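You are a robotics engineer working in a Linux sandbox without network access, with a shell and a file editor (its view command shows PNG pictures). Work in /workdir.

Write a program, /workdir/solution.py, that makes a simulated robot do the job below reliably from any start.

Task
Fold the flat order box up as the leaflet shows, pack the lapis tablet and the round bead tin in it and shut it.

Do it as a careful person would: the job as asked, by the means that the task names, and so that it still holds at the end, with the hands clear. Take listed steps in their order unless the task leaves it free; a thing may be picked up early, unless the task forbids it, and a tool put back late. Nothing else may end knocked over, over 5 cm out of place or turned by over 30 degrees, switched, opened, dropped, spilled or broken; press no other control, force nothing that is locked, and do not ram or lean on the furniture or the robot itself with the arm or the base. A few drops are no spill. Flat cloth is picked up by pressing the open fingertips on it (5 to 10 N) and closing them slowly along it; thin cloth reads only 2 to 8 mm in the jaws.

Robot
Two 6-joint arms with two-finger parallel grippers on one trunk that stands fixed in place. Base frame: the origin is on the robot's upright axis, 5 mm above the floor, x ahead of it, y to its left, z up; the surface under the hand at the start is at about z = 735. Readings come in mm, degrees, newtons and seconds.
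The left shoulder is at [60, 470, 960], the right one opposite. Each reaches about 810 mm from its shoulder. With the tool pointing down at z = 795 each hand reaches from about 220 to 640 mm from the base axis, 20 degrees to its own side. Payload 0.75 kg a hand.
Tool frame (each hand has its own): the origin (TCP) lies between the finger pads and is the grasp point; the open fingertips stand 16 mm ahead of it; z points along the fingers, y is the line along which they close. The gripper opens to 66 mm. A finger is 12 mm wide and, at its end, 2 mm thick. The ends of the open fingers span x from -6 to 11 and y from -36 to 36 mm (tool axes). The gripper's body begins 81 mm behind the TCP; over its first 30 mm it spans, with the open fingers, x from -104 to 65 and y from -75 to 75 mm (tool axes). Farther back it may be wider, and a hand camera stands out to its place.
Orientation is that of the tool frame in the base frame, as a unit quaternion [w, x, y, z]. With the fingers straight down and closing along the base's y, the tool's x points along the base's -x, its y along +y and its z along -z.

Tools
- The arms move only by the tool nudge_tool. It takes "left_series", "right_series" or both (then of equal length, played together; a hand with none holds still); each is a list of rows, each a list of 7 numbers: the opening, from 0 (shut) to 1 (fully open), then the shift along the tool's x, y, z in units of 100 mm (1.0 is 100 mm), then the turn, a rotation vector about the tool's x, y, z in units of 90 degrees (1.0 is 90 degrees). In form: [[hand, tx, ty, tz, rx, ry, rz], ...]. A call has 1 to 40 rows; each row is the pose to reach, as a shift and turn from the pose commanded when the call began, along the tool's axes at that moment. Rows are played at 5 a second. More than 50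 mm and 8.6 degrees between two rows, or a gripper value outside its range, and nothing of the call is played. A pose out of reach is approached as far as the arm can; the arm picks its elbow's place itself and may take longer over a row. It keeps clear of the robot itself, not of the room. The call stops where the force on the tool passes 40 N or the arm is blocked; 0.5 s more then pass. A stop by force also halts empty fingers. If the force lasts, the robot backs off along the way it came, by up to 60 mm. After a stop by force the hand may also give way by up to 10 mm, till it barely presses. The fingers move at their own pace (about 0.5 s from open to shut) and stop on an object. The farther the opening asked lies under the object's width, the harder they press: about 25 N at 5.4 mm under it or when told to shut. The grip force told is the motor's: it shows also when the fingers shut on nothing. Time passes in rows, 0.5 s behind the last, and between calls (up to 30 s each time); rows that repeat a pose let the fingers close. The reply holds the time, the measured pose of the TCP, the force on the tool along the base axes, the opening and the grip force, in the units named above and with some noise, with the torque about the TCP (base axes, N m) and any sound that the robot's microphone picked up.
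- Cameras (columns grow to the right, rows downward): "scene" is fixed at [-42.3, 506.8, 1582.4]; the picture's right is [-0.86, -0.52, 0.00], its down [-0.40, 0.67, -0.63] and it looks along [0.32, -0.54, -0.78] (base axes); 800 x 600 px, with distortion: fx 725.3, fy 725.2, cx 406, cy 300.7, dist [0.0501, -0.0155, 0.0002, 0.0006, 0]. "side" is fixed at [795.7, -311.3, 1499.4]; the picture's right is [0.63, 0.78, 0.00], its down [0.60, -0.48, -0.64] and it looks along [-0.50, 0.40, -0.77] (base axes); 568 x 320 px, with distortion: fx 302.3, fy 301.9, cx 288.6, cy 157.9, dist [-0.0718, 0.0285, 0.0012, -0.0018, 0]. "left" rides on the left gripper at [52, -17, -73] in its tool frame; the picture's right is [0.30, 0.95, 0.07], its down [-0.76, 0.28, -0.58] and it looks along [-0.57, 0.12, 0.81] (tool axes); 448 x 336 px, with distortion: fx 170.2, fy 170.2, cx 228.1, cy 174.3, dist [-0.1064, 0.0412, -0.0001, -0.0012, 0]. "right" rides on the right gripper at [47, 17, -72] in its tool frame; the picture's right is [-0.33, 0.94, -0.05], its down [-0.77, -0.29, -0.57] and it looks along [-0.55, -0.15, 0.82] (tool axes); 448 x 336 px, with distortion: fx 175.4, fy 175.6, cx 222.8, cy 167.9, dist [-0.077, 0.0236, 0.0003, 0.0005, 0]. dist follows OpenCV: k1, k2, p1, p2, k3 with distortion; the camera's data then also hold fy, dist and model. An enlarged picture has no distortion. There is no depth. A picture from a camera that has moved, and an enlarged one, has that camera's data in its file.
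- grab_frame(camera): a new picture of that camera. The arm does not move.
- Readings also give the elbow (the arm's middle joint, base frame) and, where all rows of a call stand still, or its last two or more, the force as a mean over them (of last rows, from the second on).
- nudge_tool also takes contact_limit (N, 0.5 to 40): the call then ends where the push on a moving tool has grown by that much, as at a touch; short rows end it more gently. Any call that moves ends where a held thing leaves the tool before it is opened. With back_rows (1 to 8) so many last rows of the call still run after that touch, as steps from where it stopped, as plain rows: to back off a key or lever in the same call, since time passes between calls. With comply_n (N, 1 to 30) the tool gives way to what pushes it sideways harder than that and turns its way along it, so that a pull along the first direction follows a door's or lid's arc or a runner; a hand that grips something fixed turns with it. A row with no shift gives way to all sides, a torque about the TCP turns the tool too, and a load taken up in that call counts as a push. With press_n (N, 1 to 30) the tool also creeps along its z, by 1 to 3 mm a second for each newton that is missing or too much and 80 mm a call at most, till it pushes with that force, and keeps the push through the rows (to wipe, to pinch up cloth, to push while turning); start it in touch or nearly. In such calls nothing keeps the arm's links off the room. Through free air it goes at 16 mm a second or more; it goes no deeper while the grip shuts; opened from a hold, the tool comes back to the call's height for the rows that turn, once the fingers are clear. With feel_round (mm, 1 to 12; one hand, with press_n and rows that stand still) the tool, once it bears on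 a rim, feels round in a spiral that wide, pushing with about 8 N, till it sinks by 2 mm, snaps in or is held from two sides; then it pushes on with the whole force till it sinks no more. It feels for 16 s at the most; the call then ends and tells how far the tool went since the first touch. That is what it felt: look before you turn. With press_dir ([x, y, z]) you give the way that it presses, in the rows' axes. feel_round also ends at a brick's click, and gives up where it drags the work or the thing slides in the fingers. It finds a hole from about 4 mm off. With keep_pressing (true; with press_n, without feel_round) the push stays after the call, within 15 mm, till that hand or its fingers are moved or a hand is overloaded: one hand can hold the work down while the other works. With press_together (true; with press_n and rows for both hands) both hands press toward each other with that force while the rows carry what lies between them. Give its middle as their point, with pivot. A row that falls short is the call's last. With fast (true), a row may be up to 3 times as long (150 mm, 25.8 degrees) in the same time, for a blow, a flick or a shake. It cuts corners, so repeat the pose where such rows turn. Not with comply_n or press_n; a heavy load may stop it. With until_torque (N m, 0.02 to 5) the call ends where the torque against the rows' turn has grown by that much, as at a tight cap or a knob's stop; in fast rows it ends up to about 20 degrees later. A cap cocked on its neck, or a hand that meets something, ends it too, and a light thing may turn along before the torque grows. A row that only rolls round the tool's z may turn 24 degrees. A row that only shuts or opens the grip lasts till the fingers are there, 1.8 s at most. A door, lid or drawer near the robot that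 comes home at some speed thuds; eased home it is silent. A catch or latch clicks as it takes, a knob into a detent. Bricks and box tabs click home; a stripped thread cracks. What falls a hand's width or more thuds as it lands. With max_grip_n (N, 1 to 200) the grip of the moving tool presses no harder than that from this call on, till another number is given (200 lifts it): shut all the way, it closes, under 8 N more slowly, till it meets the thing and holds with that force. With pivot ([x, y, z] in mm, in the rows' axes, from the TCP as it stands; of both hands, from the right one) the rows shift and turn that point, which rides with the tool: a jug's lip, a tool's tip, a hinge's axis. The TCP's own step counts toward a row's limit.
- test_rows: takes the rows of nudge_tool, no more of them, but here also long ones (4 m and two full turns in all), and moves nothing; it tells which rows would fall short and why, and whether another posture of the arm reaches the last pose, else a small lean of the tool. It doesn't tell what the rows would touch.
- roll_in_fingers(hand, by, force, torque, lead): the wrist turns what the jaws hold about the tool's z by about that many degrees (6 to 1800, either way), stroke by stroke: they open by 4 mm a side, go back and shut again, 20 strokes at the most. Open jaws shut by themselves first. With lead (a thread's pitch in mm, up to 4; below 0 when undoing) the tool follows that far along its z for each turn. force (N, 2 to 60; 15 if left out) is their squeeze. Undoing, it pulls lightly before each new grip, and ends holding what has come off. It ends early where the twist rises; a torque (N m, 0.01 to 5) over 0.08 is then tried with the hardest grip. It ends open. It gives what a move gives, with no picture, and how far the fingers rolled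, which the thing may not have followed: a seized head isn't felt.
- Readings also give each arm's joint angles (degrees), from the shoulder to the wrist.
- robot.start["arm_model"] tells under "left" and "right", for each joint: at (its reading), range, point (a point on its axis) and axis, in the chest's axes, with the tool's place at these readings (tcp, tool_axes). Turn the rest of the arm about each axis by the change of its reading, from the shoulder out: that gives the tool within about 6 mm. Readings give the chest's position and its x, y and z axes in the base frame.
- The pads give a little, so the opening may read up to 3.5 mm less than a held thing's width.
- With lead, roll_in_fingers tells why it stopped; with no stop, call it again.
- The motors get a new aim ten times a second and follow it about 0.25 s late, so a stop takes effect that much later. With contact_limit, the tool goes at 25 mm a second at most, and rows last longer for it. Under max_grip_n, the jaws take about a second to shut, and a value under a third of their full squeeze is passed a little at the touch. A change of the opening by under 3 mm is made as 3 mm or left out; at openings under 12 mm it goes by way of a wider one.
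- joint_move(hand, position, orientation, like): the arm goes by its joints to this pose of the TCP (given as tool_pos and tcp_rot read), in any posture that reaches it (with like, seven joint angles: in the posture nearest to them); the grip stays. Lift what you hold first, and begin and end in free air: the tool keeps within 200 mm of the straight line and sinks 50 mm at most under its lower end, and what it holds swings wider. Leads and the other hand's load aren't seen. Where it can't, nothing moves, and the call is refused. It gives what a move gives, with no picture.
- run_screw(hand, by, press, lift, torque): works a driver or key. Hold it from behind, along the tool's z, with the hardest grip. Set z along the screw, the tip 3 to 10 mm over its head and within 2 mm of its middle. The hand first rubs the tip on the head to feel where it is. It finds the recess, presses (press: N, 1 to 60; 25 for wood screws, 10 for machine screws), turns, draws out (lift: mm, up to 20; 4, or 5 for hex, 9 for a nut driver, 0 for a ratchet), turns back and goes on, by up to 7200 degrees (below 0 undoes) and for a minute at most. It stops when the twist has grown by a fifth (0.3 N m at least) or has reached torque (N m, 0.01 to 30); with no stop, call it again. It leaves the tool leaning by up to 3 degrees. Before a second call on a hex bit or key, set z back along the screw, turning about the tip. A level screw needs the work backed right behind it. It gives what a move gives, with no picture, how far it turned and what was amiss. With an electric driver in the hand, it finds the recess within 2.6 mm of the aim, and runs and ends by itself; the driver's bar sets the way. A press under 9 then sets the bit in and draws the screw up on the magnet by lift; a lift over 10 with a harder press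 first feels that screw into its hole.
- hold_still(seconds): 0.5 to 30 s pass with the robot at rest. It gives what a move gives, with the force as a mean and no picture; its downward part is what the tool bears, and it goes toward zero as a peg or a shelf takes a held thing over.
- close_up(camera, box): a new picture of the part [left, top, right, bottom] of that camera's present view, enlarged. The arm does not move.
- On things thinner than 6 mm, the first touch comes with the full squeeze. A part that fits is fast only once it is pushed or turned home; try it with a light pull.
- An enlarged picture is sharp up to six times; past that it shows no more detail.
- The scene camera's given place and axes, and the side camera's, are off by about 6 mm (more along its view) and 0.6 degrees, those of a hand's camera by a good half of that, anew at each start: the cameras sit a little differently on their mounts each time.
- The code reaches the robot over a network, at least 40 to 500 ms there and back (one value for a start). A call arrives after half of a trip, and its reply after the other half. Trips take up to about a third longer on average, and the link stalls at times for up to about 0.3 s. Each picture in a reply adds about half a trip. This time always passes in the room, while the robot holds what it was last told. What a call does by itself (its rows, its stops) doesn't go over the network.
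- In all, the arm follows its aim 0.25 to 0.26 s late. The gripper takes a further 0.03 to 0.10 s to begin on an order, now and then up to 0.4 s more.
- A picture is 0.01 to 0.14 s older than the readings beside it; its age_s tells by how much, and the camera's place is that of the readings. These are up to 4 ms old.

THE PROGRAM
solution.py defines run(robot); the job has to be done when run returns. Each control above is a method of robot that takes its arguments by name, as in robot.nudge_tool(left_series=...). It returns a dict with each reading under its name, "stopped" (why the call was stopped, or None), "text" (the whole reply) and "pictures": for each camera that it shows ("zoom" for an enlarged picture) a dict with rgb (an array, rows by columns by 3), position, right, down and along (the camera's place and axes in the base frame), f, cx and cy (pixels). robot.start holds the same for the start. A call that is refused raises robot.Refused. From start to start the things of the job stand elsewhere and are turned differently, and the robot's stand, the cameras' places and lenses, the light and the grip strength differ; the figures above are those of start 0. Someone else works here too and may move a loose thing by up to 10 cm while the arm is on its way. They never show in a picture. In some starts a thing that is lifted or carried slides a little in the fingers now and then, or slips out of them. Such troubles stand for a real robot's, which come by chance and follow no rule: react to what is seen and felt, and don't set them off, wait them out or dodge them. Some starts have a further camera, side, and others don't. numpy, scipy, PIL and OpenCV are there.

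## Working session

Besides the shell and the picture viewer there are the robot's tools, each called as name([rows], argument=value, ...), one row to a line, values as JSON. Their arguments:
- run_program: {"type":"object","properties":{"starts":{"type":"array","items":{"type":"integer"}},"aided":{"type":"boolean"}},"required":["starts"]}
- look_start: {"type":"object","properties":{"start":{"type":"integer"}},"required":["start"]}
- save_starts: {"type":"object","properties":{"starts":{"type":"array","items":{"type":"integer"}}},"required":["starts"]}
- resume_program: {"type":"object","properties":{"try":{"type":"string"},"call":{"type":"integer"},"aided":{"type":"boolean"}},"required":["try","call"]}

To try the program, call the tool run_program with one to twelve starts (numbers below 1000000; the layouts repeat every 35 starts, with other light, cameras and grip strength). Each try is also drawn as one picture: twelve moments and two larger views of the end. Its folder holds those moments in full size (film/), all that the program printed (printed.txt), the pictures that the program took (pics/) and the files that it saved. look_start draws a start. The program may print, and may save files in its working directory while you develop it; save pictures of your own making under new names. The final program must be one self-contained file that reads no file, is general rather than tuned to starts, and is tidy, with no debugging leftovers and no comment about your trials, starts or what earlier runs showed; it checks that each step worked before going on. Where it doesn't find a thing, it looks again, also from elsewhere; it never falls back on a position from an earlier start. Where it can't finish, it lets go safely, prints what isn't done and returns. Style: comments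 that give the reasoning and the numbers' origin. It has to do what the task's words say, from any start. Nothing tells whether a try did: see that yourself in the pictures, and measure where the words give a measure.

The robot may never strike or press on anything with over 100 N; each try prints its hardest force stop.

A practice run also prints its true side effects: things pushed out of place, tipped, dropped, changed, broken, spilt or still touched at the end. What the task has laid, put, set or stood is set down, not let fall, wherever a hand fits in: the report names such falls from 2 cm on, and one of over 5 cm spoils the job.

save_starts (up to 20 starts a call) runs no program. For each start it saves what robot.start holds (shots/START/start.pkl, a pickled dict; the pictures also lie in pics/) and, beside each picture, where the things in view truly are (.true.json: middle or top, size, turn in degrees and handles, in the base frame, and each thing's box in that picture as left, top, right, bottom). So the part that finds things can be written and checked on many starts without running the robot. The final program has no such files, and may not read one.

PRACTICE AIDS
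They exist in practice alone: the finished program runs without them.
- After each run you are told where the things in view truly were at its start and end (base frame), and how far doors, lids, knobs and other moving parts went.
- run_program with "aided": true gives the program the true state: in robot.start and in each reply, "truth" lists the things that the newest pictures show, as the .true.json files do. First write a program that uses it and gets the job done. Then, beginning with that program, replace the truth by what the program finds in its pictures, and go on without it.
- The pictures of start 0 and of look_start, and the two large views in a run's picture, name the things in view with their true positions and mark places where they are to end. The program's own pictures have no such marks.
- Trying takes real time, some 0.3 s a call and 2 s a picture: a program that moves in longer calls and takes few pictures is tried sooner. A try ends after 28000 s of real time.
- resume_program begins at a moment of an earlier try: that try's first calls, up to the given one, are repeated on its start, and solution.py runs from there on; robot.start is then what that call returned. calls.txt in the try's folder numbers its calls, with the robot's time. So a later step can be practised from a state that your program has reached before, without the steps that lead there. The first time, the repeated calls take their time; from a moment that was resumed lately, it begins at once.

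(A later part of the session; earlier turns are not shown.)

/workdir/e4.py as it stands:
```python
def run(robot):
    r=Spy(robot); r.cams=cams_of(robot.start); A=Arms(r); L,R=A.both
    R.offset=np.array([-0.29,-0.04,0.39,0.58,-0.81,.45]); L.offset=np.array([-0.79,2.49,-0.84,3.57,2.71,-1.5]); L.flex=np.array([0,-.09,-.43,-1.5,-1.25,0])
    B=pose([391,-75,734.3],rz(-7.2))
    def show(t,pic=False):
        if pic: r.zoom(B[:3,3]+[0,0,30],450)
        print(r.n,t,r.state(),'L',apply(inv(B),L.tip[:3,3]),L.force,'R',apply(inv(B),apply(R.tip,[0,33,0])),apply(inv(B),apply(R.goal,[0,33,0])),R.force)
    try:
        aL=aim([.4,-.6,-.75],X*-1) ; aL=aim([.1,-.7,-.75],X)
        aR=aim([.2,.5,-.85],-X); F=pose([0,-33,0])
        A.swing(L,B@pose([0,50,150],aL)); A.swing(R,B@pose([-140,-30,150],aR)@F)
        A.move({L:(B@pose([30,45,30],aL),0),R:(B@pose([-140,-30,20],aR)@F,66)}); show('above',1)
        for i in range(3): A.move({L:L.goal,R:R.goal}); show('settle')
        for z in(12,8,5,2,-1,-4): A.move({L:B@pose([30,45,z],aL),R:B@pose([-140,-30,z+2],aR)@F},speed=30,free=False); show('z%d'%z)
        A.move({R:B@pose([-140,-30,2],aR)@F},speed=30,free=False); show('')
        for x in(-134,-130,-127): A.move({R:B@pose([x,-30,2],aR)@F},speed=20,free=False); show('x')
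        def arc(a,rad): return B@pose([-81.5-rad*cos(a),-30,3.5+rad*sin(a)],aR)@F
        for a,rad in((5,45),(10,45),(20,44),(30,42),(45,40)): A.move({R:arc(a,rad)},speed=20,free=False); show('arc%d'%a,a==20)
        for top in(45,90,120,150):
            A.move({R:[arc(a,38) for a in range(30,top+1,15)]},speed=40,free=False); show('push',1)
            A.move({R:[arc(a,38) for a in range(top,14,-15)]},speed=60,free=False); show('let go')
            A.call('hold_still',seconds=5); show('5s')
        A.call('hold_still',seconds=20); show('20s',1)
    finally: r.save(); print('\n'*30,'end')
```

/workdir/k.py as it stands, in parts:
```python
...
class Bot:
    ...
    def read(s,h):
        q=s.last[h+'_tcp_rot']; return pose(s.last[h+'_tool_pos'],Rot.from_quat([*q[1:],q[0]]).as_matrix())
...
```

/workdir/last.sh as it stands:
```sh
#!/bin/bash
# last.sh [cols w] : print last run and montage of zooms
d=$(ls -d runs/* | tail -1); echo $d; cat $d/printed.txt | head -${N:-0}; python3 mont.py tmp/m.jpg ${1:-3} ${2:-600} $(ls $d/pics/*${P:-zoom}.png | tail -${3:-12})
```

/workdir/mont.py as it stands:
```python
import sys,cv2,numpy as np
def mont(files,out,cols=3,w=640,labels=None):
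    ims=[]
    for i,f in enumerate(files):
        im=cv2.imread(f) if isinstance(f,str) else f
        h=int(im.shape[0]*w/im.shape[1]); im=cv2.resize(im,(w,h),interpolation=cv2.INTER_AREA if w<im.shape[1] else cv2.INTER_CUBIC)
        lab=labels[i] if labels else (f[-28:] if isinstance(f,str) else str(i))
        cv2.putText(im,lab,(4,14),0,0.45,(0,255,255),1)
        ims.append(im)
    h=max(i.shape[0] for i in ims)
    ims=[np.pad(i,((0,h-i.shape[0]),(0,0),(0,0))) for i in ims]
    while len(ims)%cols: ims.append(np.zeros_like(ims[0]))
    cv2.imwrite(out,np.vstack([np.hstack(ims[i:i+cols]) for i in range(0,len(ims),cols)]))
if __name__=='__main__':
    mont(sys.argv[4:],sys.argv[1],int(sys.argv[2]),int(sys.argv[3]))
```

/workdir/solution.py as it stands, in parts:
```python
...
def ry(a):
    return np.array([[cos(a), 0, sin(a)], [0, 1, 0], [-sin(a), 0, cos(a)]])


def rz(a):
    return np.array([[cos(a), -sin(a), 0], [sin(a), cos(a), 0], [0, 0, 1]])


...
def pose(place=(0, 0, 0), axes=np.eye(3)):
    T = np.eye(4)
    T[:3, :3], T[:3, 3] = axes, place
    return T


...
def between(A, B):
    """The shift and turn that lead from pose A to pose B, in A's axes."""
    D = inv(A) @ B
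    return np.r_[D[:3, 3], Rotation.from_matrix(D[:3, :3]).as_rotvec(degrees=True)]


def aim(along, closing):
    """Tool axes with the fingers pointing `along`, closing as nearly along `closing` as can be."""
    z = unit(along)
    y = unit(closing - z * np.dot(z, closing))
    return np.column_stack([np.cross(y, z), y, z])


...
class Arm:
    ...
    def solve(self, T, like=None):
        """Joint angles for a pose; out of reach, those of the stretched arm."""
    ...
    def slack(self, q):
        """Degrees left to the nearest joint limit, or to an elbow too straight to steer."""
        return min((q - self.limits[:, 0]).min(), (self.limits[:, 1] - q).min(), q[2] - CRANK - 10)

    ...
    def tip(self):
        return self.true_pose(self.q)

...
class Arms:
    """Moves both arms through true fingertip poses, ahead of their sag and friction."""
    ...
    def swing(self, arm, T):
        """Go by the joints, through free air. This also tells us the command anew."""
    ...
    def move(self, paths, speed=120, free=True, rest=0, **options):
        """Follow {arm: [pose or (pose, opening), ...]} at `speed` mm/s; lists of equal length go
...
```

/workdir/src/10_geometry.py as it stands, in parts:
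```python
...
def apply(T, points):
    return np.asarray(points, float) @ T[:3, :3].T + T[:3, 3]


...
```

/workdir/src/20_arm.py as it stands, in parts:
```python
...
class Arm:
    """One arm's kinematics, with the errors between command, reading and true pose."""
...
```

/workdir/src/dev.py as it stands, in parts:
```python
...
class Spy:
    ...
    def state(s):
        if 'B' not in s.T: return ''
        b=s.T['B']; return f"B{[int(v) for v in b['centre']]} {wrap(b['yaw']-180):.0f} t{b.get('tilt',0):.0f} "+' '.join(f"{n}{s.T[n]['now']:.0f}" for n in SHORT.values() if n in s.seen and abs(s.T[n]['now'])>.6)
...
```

run_program(starts=[7], aided=true)

```text
start 7: the program crashed; ended at 7 s after 3 calls; force stops 0; side effects: none; picture: runs/008_start7/film.png
truly, at the start (base frame, mm): flat order box middle [391.0, -75.0, 736.0], turned 173.0 degrees; lapis tablet middle [486.0, 283.0, 742.0], turned 86.0 degrees; flat order box inside top [390.0, -76.0, 737.0], turned 173.0 degrees; round bead tin middle [370.0, 200.0, 743.0], turned 9.0 degrees; flat order box inner wall middle [410.0, 79.0, 736.0], turned to 0.0 degrees (shut 90.0, open 0.0); flat order box wall top middle [407.0, 52.0, 736.0], turned to -0.0 degrees (shut 90.0, open 0.0); flat order box front wall middle [403.0, 25.0, 736.0], turned to -0.0 degrees (shut 90.0, open 0.0); flat order box right front ear middle [299.0, 40.0, 736.0], turned to -0.0 degrees (shut 90.0, open 0.0); flat order box right back ear middle [273.0, -161.0, 736.0], turned to 0.0 degrees (shut 90.0, open 0.0); flat order box back wall middle [378.0, -175.0, 736.0], turned to -0.0 degrees (shut 90.0, open 0.0); flat order box right side middle [286.0, -61.0, 736.0], turned to -0.0 degrees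 (shut 90.0, open 0.0); flat order box left front ear middle [508.0, 14.0, 736.0], turned to -0.0 degrees (shut 90.0, open 0.0); flat order box right lid wing middle [271.0, -260.0, 736.0], turned to 0.0 degrees (shut 90.0, open 0.0); flat order box lid middle [366.0, -269.0, 736.0], turned to 0.0 degrees (shut 90.0, open 0.0); flat order box left back ear middle [483.0, -187.0, 736.0], turned to 0.0 degrees (shut 90.0, open 0.0); flat order box left side middle [495.0, -88.0, 736.0], turned to -0.0 degrees (shut 90.0, open 0.0)
truly, at the end (base frame, mm): flat order box middle [391.0, -75.0, 736.0], turned 173.0 degrees; lapis tablet middle [486.0, 283.0, 742.0], turned 86.0 degrees; flat order box inside top [390.0, -76.0, 737.0], turned 173.0 degrees; round bead tin middle [370.0, 200.0, 743.0], turned 9.0 degrees; flat order box front wall middle [403.0, 25.0, 736.0], turned to -0.0 degrees (shut 90.0, open 0.0); flat order box right side middle [286.0, -61.0, 736.0], turned to -0.0 degrees (shut 90.0, open 0.0); flat order box right back ear middle [273.0, -161.0, 736.0], turned to 0.0 degrees (shut 90.0, open 0.0); flat order box wall top middle [407.0, 52.0, 736.0], turned to -0.0 degrees (shut 90.0, open 0.0); flat order box left front ear middle [508.0, 14.0, 736.0], turned to -0.0 degrees (shut 90.0, open 0.0); flat order box left side middle [495.0, -88.0, 736.0], turned to -0.0 degrees (shut 90.0, open 0.0); flat order box inner wall middle [410.0, 79.0, 736.0], turned to 0.0 degrees (shut 90.0, open 0.0); flat order box back wall middle [378.0, -175.0, 736.0], turned to -0.0 degrees (shut 90.0, open 0.0); flat order box right front ear middle [299.0, 40.0, 736.0], turned to -0.0 degrees (shut 90.0, open 0.0); flat order box right lid wing middle [271.0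, -260.0, 736.0], turned to 0.0 degrees (shut 90.0, open 0.0); flat order box left back ear middle [483.0, -187.0, 736.0], turned to 0.0 degrees (shut 90.0, open 0.0); flat order box lid middle [366.0, -269.0, 736.0], turned to 0.0 degrees (shut 90.0, open 0.0)
truly, parts that move: flat order box inner wall turns from 90 (shut) to 0 (open) degrees: 0 at the start, 0 to 0 on the way, 0 at the end; flat order box wall top turns from 90 (shut) to 0 (open) degrees: -0 at the start, -0 to -0 on the way, -0 at the end; flat order box front wall turns from 90 (shut) to 0 (open) degrees: -0 at the start, -0 to -0 on the way, -0 at the end; flat order box right front ear turns from 90 (shut) to 0 (open) degrees: -0 at the start, -0 to -0 on the way, -0 at the end; flat order box right back ear turns from 90 (shut) to 0 (open) degrees: 0 at the start, 0 to 0 on the way, 0 at the end; flat order box back wall turns from 90 (shut) to 0 (open) degrees: -0 at the start, -0 to -0 on the way, -0 at the end; flat order box right side turns from 90 (shut) to 0 (open) degrees: -0 at the start, -0 to -0 on the way, -0 at the end; flat order box left front ear turns from 90 (shut) to 0 (open) degrees: -0 at the start, -0 to -0 on the way, -0 at the end
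  # 3 nudge_tool None right hand out of reach, approached as far as the arm can: row 5 (row 5: the arm can't take that pose from this posture; short by 7.0 mm and 0.0 degrees)






























 end
Traceback (most recent call last):
  File "solution.py", line 331, in run
    A.move({L:(B@pose([30,45,30],aL),0),R:(B@pose([-140,-30,20],aR)@F,66)}); show('above',1)
    ~~~~~~^^^^^^^^^^^^^^^^^^^^^^^^^^^^^^^^^^^^^^^^^^^^^^^^^^^^^^^^^^^^^^^^^
  File "solution.py", line 248, in move
    done = self.play(rows, options)
  File "solution.py", line 276, in play
    raise Trouble("a row fell short")
<run_path>.Trouble: a row fell short
```

```bash
cd /workdir; N=40 bash last.sh 4 450
```

```text
runs/008_start7
  # 3 nudge_tool None right hand out of reach, approached as far as the arm can: row 5 (row 5: the arm can't take that pose from this posture; short by 7.0 mm and 0.0 degrees)






























 end
Traceback (most recent call last):
  File "solution.py", line 331, in run
    A.move({L:(B@pose([30,45,30],aL),0),R:(B@pose([-140,-30,20],aR)@F,66)}); show('above',1)
    ~~~~~~^^^^^^^^^^^^^^^^^^^^^^^^^^^^^^^^^^^^^^^^^^^^^^^^^^^^^^^^^^^^^^^^^
ls: cannot access 'runs/008_start7/pics/*zoom.png': No such file or directory
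Traceback (most recent call last):
  File "/workdir/mont.py", line 15, in <module>
    mont(sys.argv[4:],sys.argv[1],int(sys.argv[2]),int(sys.argv[3]))
    ~~~~^^^^^^^^^^^^^^^^^^^^^^^^^^^^^^^^^^^^^^^^^^^^^^^^^^^^^^^^^^^^
  File "/workdir/mont.py", line 10, in mont
    h=max(i.shape[0] for i in ims)
ValueError: max() iterable argument is empty
```

View /workdir/tmp/m.jpg

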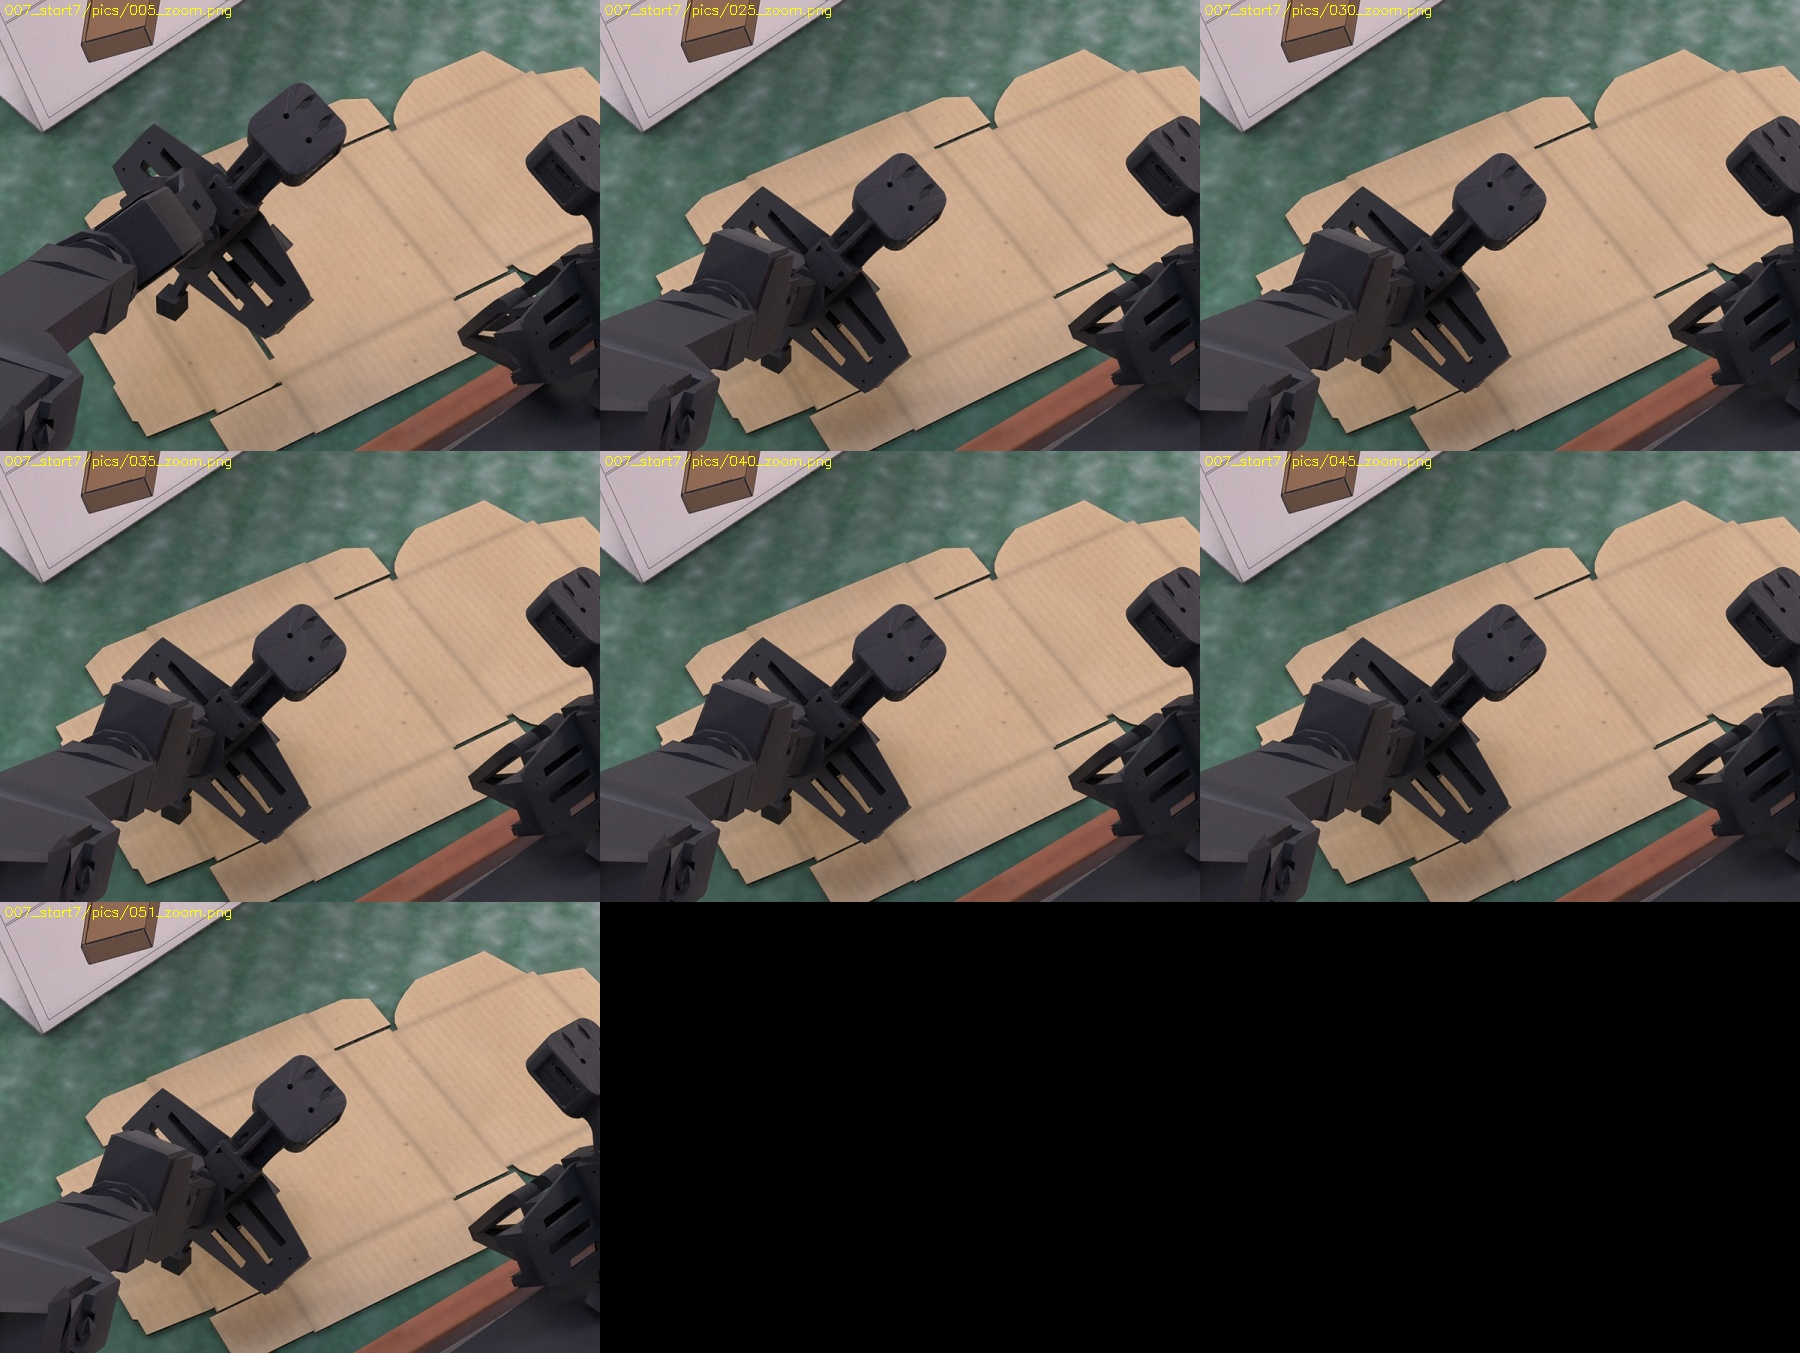

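```bash
cd /workdir; sed -i 's/^d=\$(ls/rm -f tmp\/m.jpg; d=$(ls/' last.sh; cat > e5.py <<'E'
import re
def run(robot):
    A=Arms(robot); L,R=A.both; rng=np.random.default_rng(0); D=[]
    def test(arm,Ts):
        t=robot.test_rows(**{arm.name+'_series':[[arm.grip/66,*(between(arm.command,T)/np.repeat([100.,90.],3)).tolist()] for T in Ts]},pivot=[0,0,16])['text']
        m=re.search(r'\(row (\d+)',t); return (int(m[1])-1 if m else None),t
    def rnd(arm):
        return rz(-arm.side*rng.uniform(20,120))@ry(-rng.uniform(0,55))@rz(rng.uniform(-130,130))@aim(-Z,Y)
    A.swing(L,pose([330,300,950],aim(-Z,Y))); A.swing(R,pose([360,-130,850],aim([.2,.3,-1],-X+Y)))
    n=0
    while n<120:
        a=rnd(R); p=np.array([420,rng.uniform(-250,0),rng.uniform(735,800)]); Ts=[pose(p-X*6*i,a) for i in range(40)]
        if min(min(R.slack(R.solve(T)),R.solve(T)[4]-5) for T in Ts)<5: continue
        n+=1; k,t=test(R,Ts); D.append(('deck',k,t,Ts,L.command,66))
    for j in range(10):
        A.swing(R,pose([360,-250,850],aim([.2,.3,-1],-X+Y)))
        while 1:
            T=pose([380,60,850],rnd(L))
            if L.slack(L.solve(T))>10: break
        A.swing(L,T); g=66*(j%2); A.move({L:(L.goal,g),R:(R.goal,g)}); n=0
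        while n<14:
            a=rnd(R); p=np.array([380+rng.uniform(-90,90),-170,850+rng.uniform(-40,60)]); Ts=[pose(p+Y*6*i,a) for i in range(40)]
            if min(min(R.slack(R.solve(T)),R.solve(T)[4]-5) for T in Ts)<5: continue
            n+=1; k,t=test(R,Ts); D.append(('hand',k,t,Ts,L.command,g,L.read))
    pickle.dump(D,open('D.pkl','wb'))
E
cat src/[12]0*.py src/dev.py e5.py > solution.py
```

```text
(no output)
```

run_program(starts=[7], aided=true)

```text
start 7: the program ran to its end; ended at 80 s after 292 calls; force stops 0; side effects: none; picture: runs/009_start7/film.png
truly, at the start (base frame, mm): flat order box middle [391.0, -75.0, 736.0], turned 173.0 degrees; lapis tablet middle [486.0, 283.0, 742.0], turned 86.0 degrees; flat order box inside top [390.0, -76.0, 737.0], turned 173.0 degrees; round bead tin middle [370.0, 200.0, 743.0], turned 9.0 degrees; flat order box inner wall middle [410.0, 79.0, 736.0], turned to 0.0 degrees (shut 90.0, open 0.0); flat order box wall top middle [407.0, 52.0, 736.0], turned to -0.0 degrees (shut 90.0, open 0.0); flat order box front wall middle [403.0, 25.0, 736.0], turned to -0.0 degrees (shut 90.0, open 0.0); flat order box right front ear middle [299.0, 40.0, 736.0], turned to -0.0 degrees (shut 90.0, open 0.0); flat order box right back ear middle [273.0, -161.0, 736.0], turned to 0.0 degrees (shut 90.0, open 0.0); flat order box back wall middle [378.0, -175.0, 736.0], turned to -0.0 degrees (shut 90.0, open 0.0); flat order box right side middle [286.0, -61.0, 736.0], turned to -0.0 degrees (shut 90.0, open 0.0); flat order box left front ear middle [508.0, 14.0, 736.0], turned to -0.0 degrees (shut 90.0, open 0.0); flat order box right lid wing middle [271.0, -260.0, 736.0],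 turned to 0.0 degrees (shut 90.0, open 0.0); flat order box lid middle [366.0, -269.0, 736.0], turned to 0.0 degrees (shut 90.0, open 0.0); flat order box left back ear middle [483.0, -187.0, 736.0], turned to 0.0 degrees (shut 90.0, open 0.0); flat order box left side middle [495.0, -88.0, 736.0], turned to -0.0 degrees (shut 90.0, open 0.0)
truly, at the end (base frame, mm): flat order box middle [391.0, -75.0, 736.0], turned 173.0 degrees; lapis tablet middle [486.0, 283.0, 742.0], turned 86.0 degrees; flat order box inside top [390.0, -76.0, 737.0], turned 173.0 degrees; round bead tin middle [370.0, 200.0, 743.0], turned 9.0 degrees; flat order box lid middle [366.0, -269.0, 736.0], turned to 0.0 degrees (shut 90.0, open 0.0); flat order box wall top middle [407.0, 52.0, 736.0], turned to -0.0 degrees (shut 90.0, open 0.0); flat order box inner wall middle [410.0, 79.0, 736.0], turned to 0.0 degrees (shut 90.0, open 0.0); flat order box front wall middle [403.0, 25.0, 736.0], turned to -0.0 degrees (shut 90.0, open 0.0); flat order box right front ear middle [299.0, 40.0, 736.0], turned to -0.0 degrees (shut 90.0, open 0.0); flat order box back wall middle [378.0, -175.0, 736.0], turned to -0.0 degrees (shut 90.0, open 0.0); flat order box right lid wing middle [271.0, -260.0, 736.0], turned to 0.0 degrees (shut 90.0, open 0.0); flat order box lid flap middle [354.0, -360.0, 736.0], turned to 0.0 degrees (shut 90.0, open 0.0); flat order box left lid wing middle [460.0, -284.0, 736.0], turned to 0.0 degrees (shut 90.0, open 0.0); flat order box right back ear middle [273.0, -161.0, 736.0], turned to 0.0 degrees (shut 90.0, open 0.0); flat order box left front ear middle [508.0, 14.0, 736.0], turned to -0.0 degrees (shut 90.0, open 0.0); flat order box left back ear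 middle [483.0, -187.0, 736.0], turned to 0.0 degrees (shut 90.0, open 0.0)
truly, parts that move: flat order box inner wall turns from 90 (shut) to 0 (open) degrees: 0 at the start, 0 to 0 on the way, 0 at the end; flat order box wall top turns from 90 (shut) to 0 (open) degrees: -0 at the start, -0 to -0 on the way, -0 at the end; flat order box front wall turns from 90 (shut) to 0 (open) degrees: -0 at the start, -0 to -0 on the way, -0 at the end; flat order box right front ear turns from 90 (shut) to 0 (open) degrees: -0 at the start, -0 to -0 on the way, -0 at the end; flat order box right back ear turns from 90 (shut) to 0 (open) degrees: 0 at the start, 0 to 0 on the way, 0 at the end; flat order box back wall turns from 90 (shut) to 0 (open) degrees: -0 at the start, -0 to -0 on the way, -0 at the end; flat order box right side turns from 90 (shut) to 0 (open) degrees: -0 at the start, -0 to -0 on the way, -0 at the end; flat order box left front ear turns from 90 (shut) to 0 (open) degrees: -0 at the start, -0 to -0 on the way, -0 at the end
```

```bash
cd /workdir; cat > src/15_hand.py <<'E'
def block(x, y, z, step=8):
    """Points on the faces of a box that spans these three ranges."""
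    grids = [np.linspace(*r, int(abs(r[1] - r[0]) / step) + 2) for r in (x, y, z)]
    points = np.stack(np.meshgrid(*grids, indexing="ij"), -1)
    inner = np.zeros(points.shape[:3], bool)
    inner[1:-1, 1:-1, 1:-1] = True
    return points[~inner]


def finger(side, opening, step=4):
    """Points on a finger: a wedge that grows from 10 x 1.5 mm at its tip to 58 x 20 mm at 70 mm."""
    u, v, back = block((-1, 1), (0, 1), (0, 22 / step), .25).T
    back = back * step * 4
    grown = np.minimum(back, 70)
    inner = opening / 2 + .08 * grown
    thick = 1.5 + .3 * np.minimum(back, 60)
    return np.column_stack([u * (5 + .34 * grown), side * (inner + v * thick), -back])


def hand_parts(opening, side):
    """The convex parts of a hand as points, from the fingertips (measured in pictures of it)."""
    return [finger(1, opening), finger(-1, opening),
            block((-33, 33), (-77, 77), (-104, -88)),                       # rail
            block((-38, 20), (-35, 35), (-145, -104)),                      # motor
            block((-24, 24), (-26, 26), (-216, -145)),                      # wrist
            block((-110, -55), (-28, 28), (-150, -112)),                    # housing on the back
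            block((-55, -38), (-15, 15), (-150, -125)),                     # and its bracket
            block((20, 66), (-17 * side - 10, -17 * side + 10), (-112, -88))]  # hand camera


E
cat > col.py <<'E'
exec(''.join(open(f).read() for f in ['src/10_geometry.py','src/15_hand.py','src/20_arm.py','src/dev.py']))
from scipy.spatial import cKDTree
import collections,re
D=pickle.load(open('runs/009_start7/D.pkl','rb')); R=Arm('right',pickle.load(open('shots/7/start.pkl','rb')))
print(collections.Counter((d[0],re.sub(r'[\d\.]+','',d[2].split('(')[-1].split(';')[0])) for d in D))
def cloud(g,s): P=hand_parts(g,s); return np.vstack(P),np.concatenate([[i]*len(p) for i,p in enumerate(P)])
P,I=cloud(66,-1)
dk=[d for d in D if d[0]=='deck' and d[1]]
def dist(x,k=False):
    o=[]
    for d in dk:
        Q=apply(d[3][d[1]],P)+X*3; e=np.hypot(np.maximum(Q[:,0]-x[0],0),np.maximum(0,np.maximum(Q[:,2]-x[1],x[2]-Q[:,2]))); o.append((e.min(),I[e.argmin()]) if k else e.min()-x[3])
    return np.array(o)
for x0 in([160,835,790,20],[140,835,790,40]):
    o=least_squares(dist,x0,loss='soft_l1',f_scale=3); print(o.x,o.fun.std())
e=dist(o.x,1)
for i in range(8): print(i,np.sort(e[e[:,1]==i,0]).round())
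out=[]
for d in D:
    if d[0]=='hand' and d[1]:
        P,I=cloud(d[5],-1); P2,I2=cloud(d[5],1); e,j=cKDTree(apply(d[6],P2)).query(apply(d[3][d[1]],P)-Y*3); k=e.argmin(); out.append((*sorted([int(I[k]),int(I2[j[k]])]),round(e[k])))
import itertools
for k,g in itertools.groupby(sorted(out),lambda a:a[:2]): print(k,[a[2] for a in g])
print(sum(d[1] is None for d in D if d[0]=='hand'))
E
python3 col.py
```

```text
Counter({('deck', "row : the arm would meet the robot's body"): 105, ('hand', 'every row is in reach'): 81, ('hand', 'row : the arm would meet the other arm'): 50, ('deck', ' is at the shoulder)'): 14, ('hand', ' is at the shoulder)'): 7, ('hand', "row : the arm can't take that pose from this posture"): 2, ('deck', "row : the arm can't take that pose from this posture"): 1})
[184.3 850.8 792.3   0. ] 4.235164736271502e-22
[186.7 833.  792.5  -0. ] 8.470329472543003e-22
0 [0. 0. 0. 0. 0. 0. 0. 0. 0. 0. 0. 0. 0. 0. 0. 0. 0. 0. 0. 0. 0. 0. 0. 0. 0. 0. 0. 0. 0. 0. 0. 0. 0. 0. 0. 0. 0. 0. 0. 0. 0. 0. 0. 0. 0. 0. 0. 0. 0. 0. 0. 0. 0. 0. 0. 0. 0. 0. 0. 0. 0. 0. 0.]
1 [0. 0. 0. 0. 0. 0. 0. 0. 0. 0. 0. 0. 0. 0. 0. 0. 0. 0. 0. 0. 0. 0. 0. 0.]
2 [0. 0. 0. 0. 0. 0. 0. 0. 0. 0. 0.]
3 []
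4 []
5 [0.]
6 []
7 [0. 0. 0. 0. 0. 0.]
(0, 0) [0, 1]
(0, 1) [0, 1, 1]
(0, 2) [2]
(0, 4) [0]
(0, 5) [1, 2]
(0, 7) [1]
(1, 1) [0, 1, 1, 1]
(1, 2) [0, 1, 1, 1]
(1, 5) [1]
(2, 2) [1, 1]
(2, 4) [0]
(2, 5) [0, 0, 1, 1, 1, 1, 1, 2]
(3, 5) [0, 1, 1, 1, 1, 1, 1, 1, 3, 3]
(4, 5) [0, 1, 1]
(5, 5) [1]
(5, 6) [1, 1, 1, 1]
(5, 7) [2, 2]
81
```

```bash
cd /workdir; sed -i 's/+X\*3;/+X*23;/; s/-Y\*3)/-Y*12)/; s/else e.min()-x\[3\]/else e.min()-20/' col.py; python3 col.py | tail -n +2;  python3 - <<'E'
import pickle
D=pickle.load(open('/workdir/runs/009_start7/D.pkl','rb'))
print([d[2][-200:] for d in D if d[1]][:3], [d[2][-260:] for d in D if 'shoulder' in d[2]][:1])
E
```

```text
[170.8 830.4 812.3  20. ] 5.373518259221075
[ 360.6  816.6 -347.3   40. ] 0.0
0 [0. 0. 0. 0. 0. 0. 0. 0. 0. 0. 0. 0. 0. 0. 0. 0. 0. 0. 0. 0. 0. 0. 0. 0. 0. 0. 0. 0. 0. 0. 0. 0. 0. 0. 0. 0. 0. 0. 0. 0. 0. 0. 0. 0. 0. 0. 0. 0. 0. 0. 0. 0. 0. 0. 0. 0. 0. 0. 0. 0. 0. 0. 0. 0. 0. 0. 0. 0. 0. 0. 0. 0. 0.
 0. 0. 0. 0. 0. 0. 0. 0. 0. 0. 0. 0. 0. 0. 0. 0. 0. 0. 0. 0. 0. 0. 0. 0. 0. 0. 0. 0. 0. 0. 0.]
1 [0.]
2 []
3 []
4 []
5 []
6 []
7 []
(0, 1) [0]
(0, 2) [0, 0, 0, 1]
(0, 3) [1]
(0, 5) [1, 1]
(0, 6) [1]
(1, 1) [1, 4]
(1, 2) [0, 1, 1]
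(1, 5) [0, 1]
(1, 7) [1]
(2, 2) [0, 0]
(2, 3) [1, 1, 3]
(2, 5) [1, 1, 1, 1, 1, 2]
(2, 6) [1]
(3, 5) [0, 1, 1, 1, 1, 1, 2, 4, 9]
(4, 5) [1, 2]
(5, 5) [1, 1, 1, 1, 1, 1, 1]
(5, 7) [2, 2, 2]
81
["right hand would fall short: row 33, 34, 35, 36, 37, 38, 39, 40 (row 33: the arm would meet the robot's body; short by 5.0 mm and 0.0 degrees; no clear posture reaches the last pose from here)", "right hand would fall short: row 36, 37, 38, 39, 40 (row 36: the arm would meet the robot's body; short by 3.0 mm and 0.0 degrees; no clear posture reaches the last pose from here)", "t hand would fall short: row 30, 31, 32, 33, 34, 35, 36, 37, 38, 39, 40 (row 30: the arm would meet the robot's body; short by 4.0 mm and 0.0 degrees; no clear posture reaches the last pose from here)"] [', 10, 11, 12, 13, 14, 15, 16, 17, 18, 19, 20, 21, 22, 23, 24, 25, 26, 27, 28, 29, 30, 31, 32, 33, 34, 35, 36, 37, 38, 39, 40 (row 1: joint 6 at its end (1 is at the shoulder); short by 55.0 mm and 63.0 degrees; no clear posture reaches the last pose from here)']
```

```bash
cd /workdir; python3 - <<'E'
exec(open('col.py').read().split("dk=")[0].replace('print(','(',1))
for drop in([],[5,6],[5,6,7]):
  out=[]
  for d in D:
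    if d[0]=='hand' and d[1]!=0:
        P,I=cloud(d[5],-1); P2,I2=cloud(d[5],1); m=~np.isin(I,drop); P,P2,I=P[m][::2],P2[m],I[m]; t=cKDTree(apply(d[6],P2))
        for k,T in enumerate(d[3]):
            e,j=t.query(apply(T,P),distance_upper_bound=5)
            if e.min()<4: break
        else: k=40
        if k<40 or d[1]: out.append((*(sorted([int(I[::2][e.argmin()]),int(I[j[e.argmin()]])]) if k<40 else (9,9)),(d[1]-k if d[1] else 100+40-k)))
  import itertools
  print(drop,{k:[a[2] for a in g] for k,g in itertools.groupby(sorted(out),lambda a:a[:2])})
E
```

```text
[] {(0, 0): [101, 101, 111], (0, 1): [106, 107, 112], (0, 2): [5, 102, 104, 105, 107], (0, 5): [13, 17, 111, 115, 119], (0, 7): [1, 106, 107], (1, 1): [1, 101, 102], (1, 2): [4, 10, 13, 102, 104, 104, 105, 109, 111, 112], (1, 5): [6], (1, 7): [6, 104], (2, 2): [12, 13, 14, 102, 104, 107, 108, 108, 113, 114, 114], (2, 3): [2, 104], (2, 5): [3, 4, 4, 4, 5, 6, 6, 8, 11, 11, 11, 11, 13, 16, 17, 20, 101, 101, 101, 102, 105, 107, 107, 107, 110, 110, 111, 112, 113, 114, 115], (2, 7): [105, 111, 111, 118], (3, 5): [1, 1, 2], (4, 5): [8], (5, 5): [6, 9, 10, 13, 13, 14, 14, 15, 15, 17, 18, 19, 102, 102, 107, 114, 115], (5, 7): [2, 7, 9, 12, 103, 104], (7, 7): [105]}
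[5, 6] {(0, 0): [1, 101, 101, 101, 102, 111], (0, 1): [2, 102, 102, 105, 106, 107, 112], (0, 2): [2, 4, 5, 5, 6, 102, 104, 104, 104, 105, 105, 107, 108], (0, 3): [-2, -2, 1, 108], (0, 7): [1, 106, 107], (1, 1): [1, 101, 102, 102], (1, 2): [-7, 2, 4, 10, 13, 102, 102, 104, 104, 104, 105, 109, 111, 112], (1, 3): [-10, 7, 103], (1, 7): [6, 104], (2, 2): [-7, -4, -4, -3, -2, -1, 0, 5, 9, 12, 13, 14, 102, 104, 107, 108, 108, 113, 114, 114], (2, 3): [-3, -1, -1, 0, 0, 0, 2, 4, 4, 4, 5, 5, 104, 105, 113], (2, 7): [-6, 105, 111, 111, 118], (3, 7): [-5, -3, 4, 4, 102], (7, 7): [105], (9, 9): [-6]}
[5, 6, 7] {(0, 0): [1, 101, 101, 101, 102, 102, 111], (0, 1): [2, 101, 102, 102, 105, 106, 107, 112], (0, 2): [-7, 2, 3, 4, 5, 5, 6, 102, 104, 104, 104, 104, 105, 105, 107, 108], (0, 3): [-2, -2, 1, 108], (1, 1): [1, 101, 102, 102], (1, 2): [-7, 2, 4, 10, 13, 101, 102, 102, 103, 104, 104, 104, 105, 109, 111, 112], (1, 3): [-10, 7, 103], (2, 2): [-7, -6, -4, -4, -3, -2, -2, -1, 0, 5, 9, 12, 13, 14, 102, 104, 105, 105, 107, 108, 108, 113, 113, 114, 114], (2, 3): [-5, -3, -1, -1, -1, 0, 0, 0, 2, 4, 4, 4, 4, 5, 5, 104, 105, 113], (9, 9): [-6]}
```

```bash
cd /workdir
python3 - <<'E'
s=open('e4.py').read()
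s=s.replace("aim([.2,.5,-.85],-X)","aim([.15,.1,-.95],-X)").replace("[30,45,","[45,50,").replace("; print('\\n'*30,'end')","").replace(",-30,",",-10,")
s=s.replace("'L',apply(inv(B),L.tip[:3,3]),L.force,","'L',apply(inv(B),L.tip[:3,3]),L.force[2],").replace(",apply(inv(B),apply(R.goal,[0,33,0]))","")
open('e4.py','w').write(s)
s=open('src/dev.py').read()
s+='''
import builtins
_out=open('out.txt','w')
def print(*a,**k): builtins.print(*a,**k,file=_out,flush=True)
'''
open('src/dev.py','w').write(s)
E
sed -i 's/printed.txt/out.txt/' last.sh
cat src/[12]0*.py src/dev.py e4.py > solution.py
```

```text
(no output)
```

run_program(starts=[7], aided=true)

```text
start 7: the program ran to its end; ended at 87 s after 41 calls; force stops 0; side effects: order box is still touched; picture: runs/010_start7/film.png
truly, at the start (base frame, mm): flat order box middle [391.0, -75.0, 736.0], turned 173.0 degrees; lapis tablet middle [486.0, 283.0, 742.0], turned 86.0 degrees; flat order box inside top [390.0, -76.0, 737.0], turned 173.0 degrees; round bead tin middle [370.0, 200.0, 743.0], turned 9.0 degrees; flat order box inner wall middle [410.0, 79.0, 736.0], turned to 0.0 degrees (shut 90.0, open 0.0); flat order box wall top middle [407.0, 52.0, 736.0], turned to -0.0 degrees (shut 90.0, open 0.0); flat order box front wall middle [403.0, 25.0, 736.0], turned to -0.0 degrees (shut 90.0, open 0.0); flat order box right front ear middle [299.0, 40.0, 736.0], turned to -0.0 degrees (shut 90.0, open 0.0); flat order box right back ear middle [273.0, -161.0, 736.0], turned to 0.0 degrees (shut 90.0, open 0.0); flat order box back wall middle [378.0, -175.0, 736.0], turned to -0.0 degrees (shut 90.0, open 0.0); flat order box right side middle [286.0, -61.0, 736.0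], turned to -0.0 degrees (shut 90.0, open 0.0); flat order box left front ear middle [508.0, 14.0, 736.0], turned to -0.0 degrees (shut 90.0, open 0.0); flat order box right lid wing middle [271.0, -260.0, 736.0], turned to 0.0 degrees (shut 90.0, open 0.0); flat order box lid middle [366.0, -269.0, 736.0], turned to 0.0 degrees (shut 90.0, open 0.0); flat order box left back ear middle [483.0, -187.0, 736.0], turned to 0.0 degrees (shut 90.0, open 0.0); flat order box left side middle [495.0, -88.0, 736.0], turned to -0.0 degrees (shut 90.0, open 0.0)
truly, at the end (base frame, mm): flat order box middle [393.0, -78.0, 736.0], turned 172.0 degrees; lapis tablet middle [486.0, 283.0, 742.0], turned 86.0 degrees; flat order box inside top [393.0, -80.0, 737.0], turned 172.0 degrees; round bead tin middle [370.0, 200.0, 743.0], turned 9.0 degrees; flat order box right side middle [289.0, -64.0, 736.0], turned to 1.3 degrees (shut 90.0, open 0.0); flat order box front wall middle [407.0, 22.0, 736.0], turned to 0.0 degrees (shut 90.0, open 0.0); flat order box left front ear middle [512.0, 9.0, 736.0], turned to 0.0 degrees (shut 90.0, open 0.0); flat order box wall top middle [410.0, 49.0, 736.0], turned to -0.0 degrees (shut 90.0, open 0.0); flat order box left side middle [498.0, -92.0, 736.0], turned to 0.0 degrees (shut 90.0, open 0.0); flat order box right back ear middle [275.0, -163.0, 736.0], turned to 0.0 degrees (shut 90.0, open 0.0); flat order box inner wall middle [414.0, 76.0, 736.0], turned to -0.0 degrees (shut 90.0, open 0.0); flat order box right front ear middle [302.0, 37.0, 736.0], turned to 0.0 degrees (shut 90.0, open 0.0); flat order box back wall middle [380.0, -178.0, 736.0], turned to -0.0 degrees (shut 90.0, open 0.0); flat order box left back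 ear middle [484.0, -192.0, 736.0], turned to 0.0 degrees (shut 90.0, open 0.0); flat order box right lid wing middle [272.0, -263.0, 736.0], turned to 0.0 degrees (shut 90.0, open 0.0); flat order box lid middle [367.0, -273.0, 736.0], turned to 0.0 degrees (shut 90.0, open 0.0)
truly, parts that move: flat order box inner wall turns from 90 (shut) to 0 (open) degrees: 0 at the start, 0 to 0 on the way, -0 at the end; flat order box wall top turns from 90 (shut) to 0 (open) degrees: -0 at the start, -0 to -0 on the way, -0 at the end; flat order box front wall turns from 90 (shut) to 0 (open) degrees: -0 at the start, -0 to -0 on the way, 0 at the end; flat order box right front ear turns from 90 (shut) to 0 (open) degrees: -0 at the start, -0 to -0 on the way, 0 at the end; flat order box right back ear turns from 90 (shut) to 0 (open) degrees: 0 at the start, 0 to 0 on the way, 0 at the end; flat order box back wall turns from 90 (shut) to 0 (open) degrees: -0 at the start, -0 to -0 on the way, -0 at the end; flat order box right side turns from 90 (shut) to 0 (open) degrees: -0 at the start, -0 to 1.3 on the way, 1.3 at the end; flat order box left front ear turns from 90 (shut) to 0 (open) degrees: -0 at the start, -0 to -0 on the way, 0 at the end
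```

```bash
cd /workdir; N=40 bash last.sh 4 400
```

```text
runs/010_start7
4 above B[391, -75, 736] -7 t0  L [46.7 50.7 30.1] 2.9 R [-140.3  -13.8   20.8] [0.3 1.7 2.4]
5 settle B[391, -75, 736] -7 t0  L [46.6 48.9 30.2] -4.2 R [-140.9  -12.4   19.1] [-2.1 -4.1  1.5]
6 settle B[391, -75, 736] -7 t0  L [46.1 49.7 29.9] -4.5 R [-139.8  -11.2   18.5] [-3.5 -5.6  2.8]
7 settle B[391, -75, 736] -7 t0  L [43.8 50.1 30.7] -0.4 R [-139.8   -8.5   20.7] [ 0.3 -1.2 -4.6]
8 z12 B[391, -75, 736] -7 t0  L [44.5 50.9 11.4] 2.7 R [-141.4   -7.2   14. ] [0.  0.1 1.4]
9 z8 B[391, -75, 736] -7 t0  L [44.9 51.4  6.8] 3.3 R [-141.6   -7.8    9.8] [0.7 0.  2.2]
10 z5 B[391, -75, 736] -7 t0  L [45.5 50.9  6.1] 4.0 R [-141.5   -7.8    6.3] [ 0.1 -0.1  1.9]
11 z2 B[391, -76, 736] -7 t0  L [46.9 49.6  6. ] 6.9 R [-141.7   -8.3    2.9] [-1.  -2.6  2.1]
12 z-1 B[392, -77, 736] -8 t0  L [47.6 48.9  5.8] 9.0 R [-141.9   -8.7    1.1] [-2.6 -5.   6.4]
13 z-4 B[392, -78, 736] -8 t0  L [48.2 48.1  5.7] 10.7 R [-141.8   -8.7    1.1] [-4.5 -8.2 12.1]
14  B[392, -78, 736] -8 t0  L [48.3 48.   5.7] 11.2 R [-141.5   -8.     2.1] [ 1.8  4.8 -3.6]
15 x B[392, -78, 736] -8 t0  L [48.4 48.   5.7] 10.6 R [-137.1   -9.4    1. ] [-6.3 -6.6  7.1]
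16 x B[392, -78, 736] -8 t0  L [48.5 48.   5.7] 10.9 R [-135.3   -8.9    1.1] [-6.4 -5.3  6.6]
17 x B[392, -78, 736] -8 t0  L [48.5 48.   5.7] 10.8 R [-131.4   -8.3    1.3] [-6.6 -6.7  5.6]
18 arc5 B[393, -78, 736] -8 t0 Rs1 L [48.8 47.9  6.1] 9.8 R [-125.1   -7.1    8. ] [-0.6  0.  -3.7]
19 arc10 B[393, -78, 736] -8 t0 Rs1 L [48.9 47.9  6. ] 10.8 R [-124.2   -6.7   12.6] [-0.1  0.3 -3.9]
21 arc20 B[393, -78, 736] -8 t0 Rs1 L [48.9 47.9  6. ] 10.5 R [-121.4   -7.6   19.3] [-0.6  0.2 -3.9]
22 arc30 B[393, -78, 736] -8 t0 Rs1 L [48.9 47.9  6.1] 10.1 R [-116.8   -7.6   25.4] [-1.8  0.4 -4.5]
23 arc45 B[393, -78, 736] -8 t0 Rs1 L [48.9 47.9  6.1] 9.4 R [-108.9   -7.9   32.5] [-1.  -0.1 -4. ]
25 push B[393, -78, 736] -8 t0 Rs1 L [49.  47.8  6.1] 9.7 R [-107.6   -7.8   30.9] [-0.9 -0.1 -4.5]
26 let go B[393, -78, 736] -8 t0 Rs1 L [49.  47.8  6.1] 10.5 R [-118.6  -10.8   10.9] [-0.6  0.1  1.9]
27 5s B[393, -78, 736] -8 t0 Rs1 L [49.  47.8  6.1] 8.8 R [-118.9  -11.1   10.1] [-0.4 -2.   1.6]
29 push B[393, -78, 736] -8 t0 Rs1 L [49.1 47.8  6.1] 9.2 R [-81.3  -9.7  39.2] [-3.6 -5.5 -0.2]
30 let go B[393, -78, 736] -8 t0 Rs1 L [49.1 47.8  6.1] 9.7 R [-118.8  -10.4   13.1] [1.9 1.  2.8]
31 5s B[393, -78, 736] -8 t0 Rs1 L [49.1 47.8  6.1] 9.3 R [-118.9  -10.4   12.9] [0.9 0.3 1.9]
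33 push B[393, -78, 736] -8 t0 Rs1 L [49.1 47.8  6.1] 9.5 R [-62.1  -9.6  35. ] [-5.  -5.6  1.8]
34 let go B[393, -78, 736] -8 t0 Rs1 L [49.1 47.8  6.1] 8.7 R [-118.1   -9.8   12.3] [0.8 1.5 2. ]
35 5s B[393, -78, 736] -8 t0 Rs1 L [49.1 47.8  6.1] 9.9 R [-118.2   -9.9   12. ] [1.  1.5 1.7]
37 push B[393, -78, 736] -8 t0 Rs1 L [49.2 47.8  6.1] 9.8 R [-48.2  -9.6  20.5] [-4.2 -5.5  2.6]
38 let go B[393, -78, 736] -8 t0 Rs1 L [49.2 47.8  6.1] 9.2 R [-119.6   -9.6   12.2] [0.5 1.3 2.5]
39 5s B[393, -78, 736] -8 t0 Rs1 L [49.2 47.8  6.1] 8.8 R [-119.9   -9.6   11.8] [0.7 1.7 3.2]
41 20s B[393, -78, 736] -8 t0 Rs1 L [49.2 47.7  6.1] 8.9 R [-120.    -9.7   11.8] [0.6 1.3 2.5]
```

```bash
cd /workdir; python3 - <<'E'
s=open('e4.py').read()
s=s.replace("        for i in range(3): A.move({L:L.goal,R:R.goal}); show('settle')\n","")
s=s.replace("for z in(12,8,5,2,-1,-4)","for z in(8,-7)").replace("-10,z+2]","-10,max(z,1)]").replace("        A.move({R:B@pose([-140,-10,2],aR)@F},speed=30,free=False); show('')\n","")
s=s.replace("(-134,-130,-127)","(-130,-127,-124,-122)").replace("[x,-10,2]","[x,-10,1.5]").replace("((5,45),(10,45),(20,44),(30,42),(45,40))","((3,41),(6,41),(10,41),(20,41),(30,41),(45,40))").replace("3.5+rad","1.5+rad")
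s=s.replace("; show('5s')","; print(r.state())")
open('e4.py','w').write(s)
E
cat src/[12]0*.py src/dev.py e4.py > solution.py
```

```text
(no output)
```

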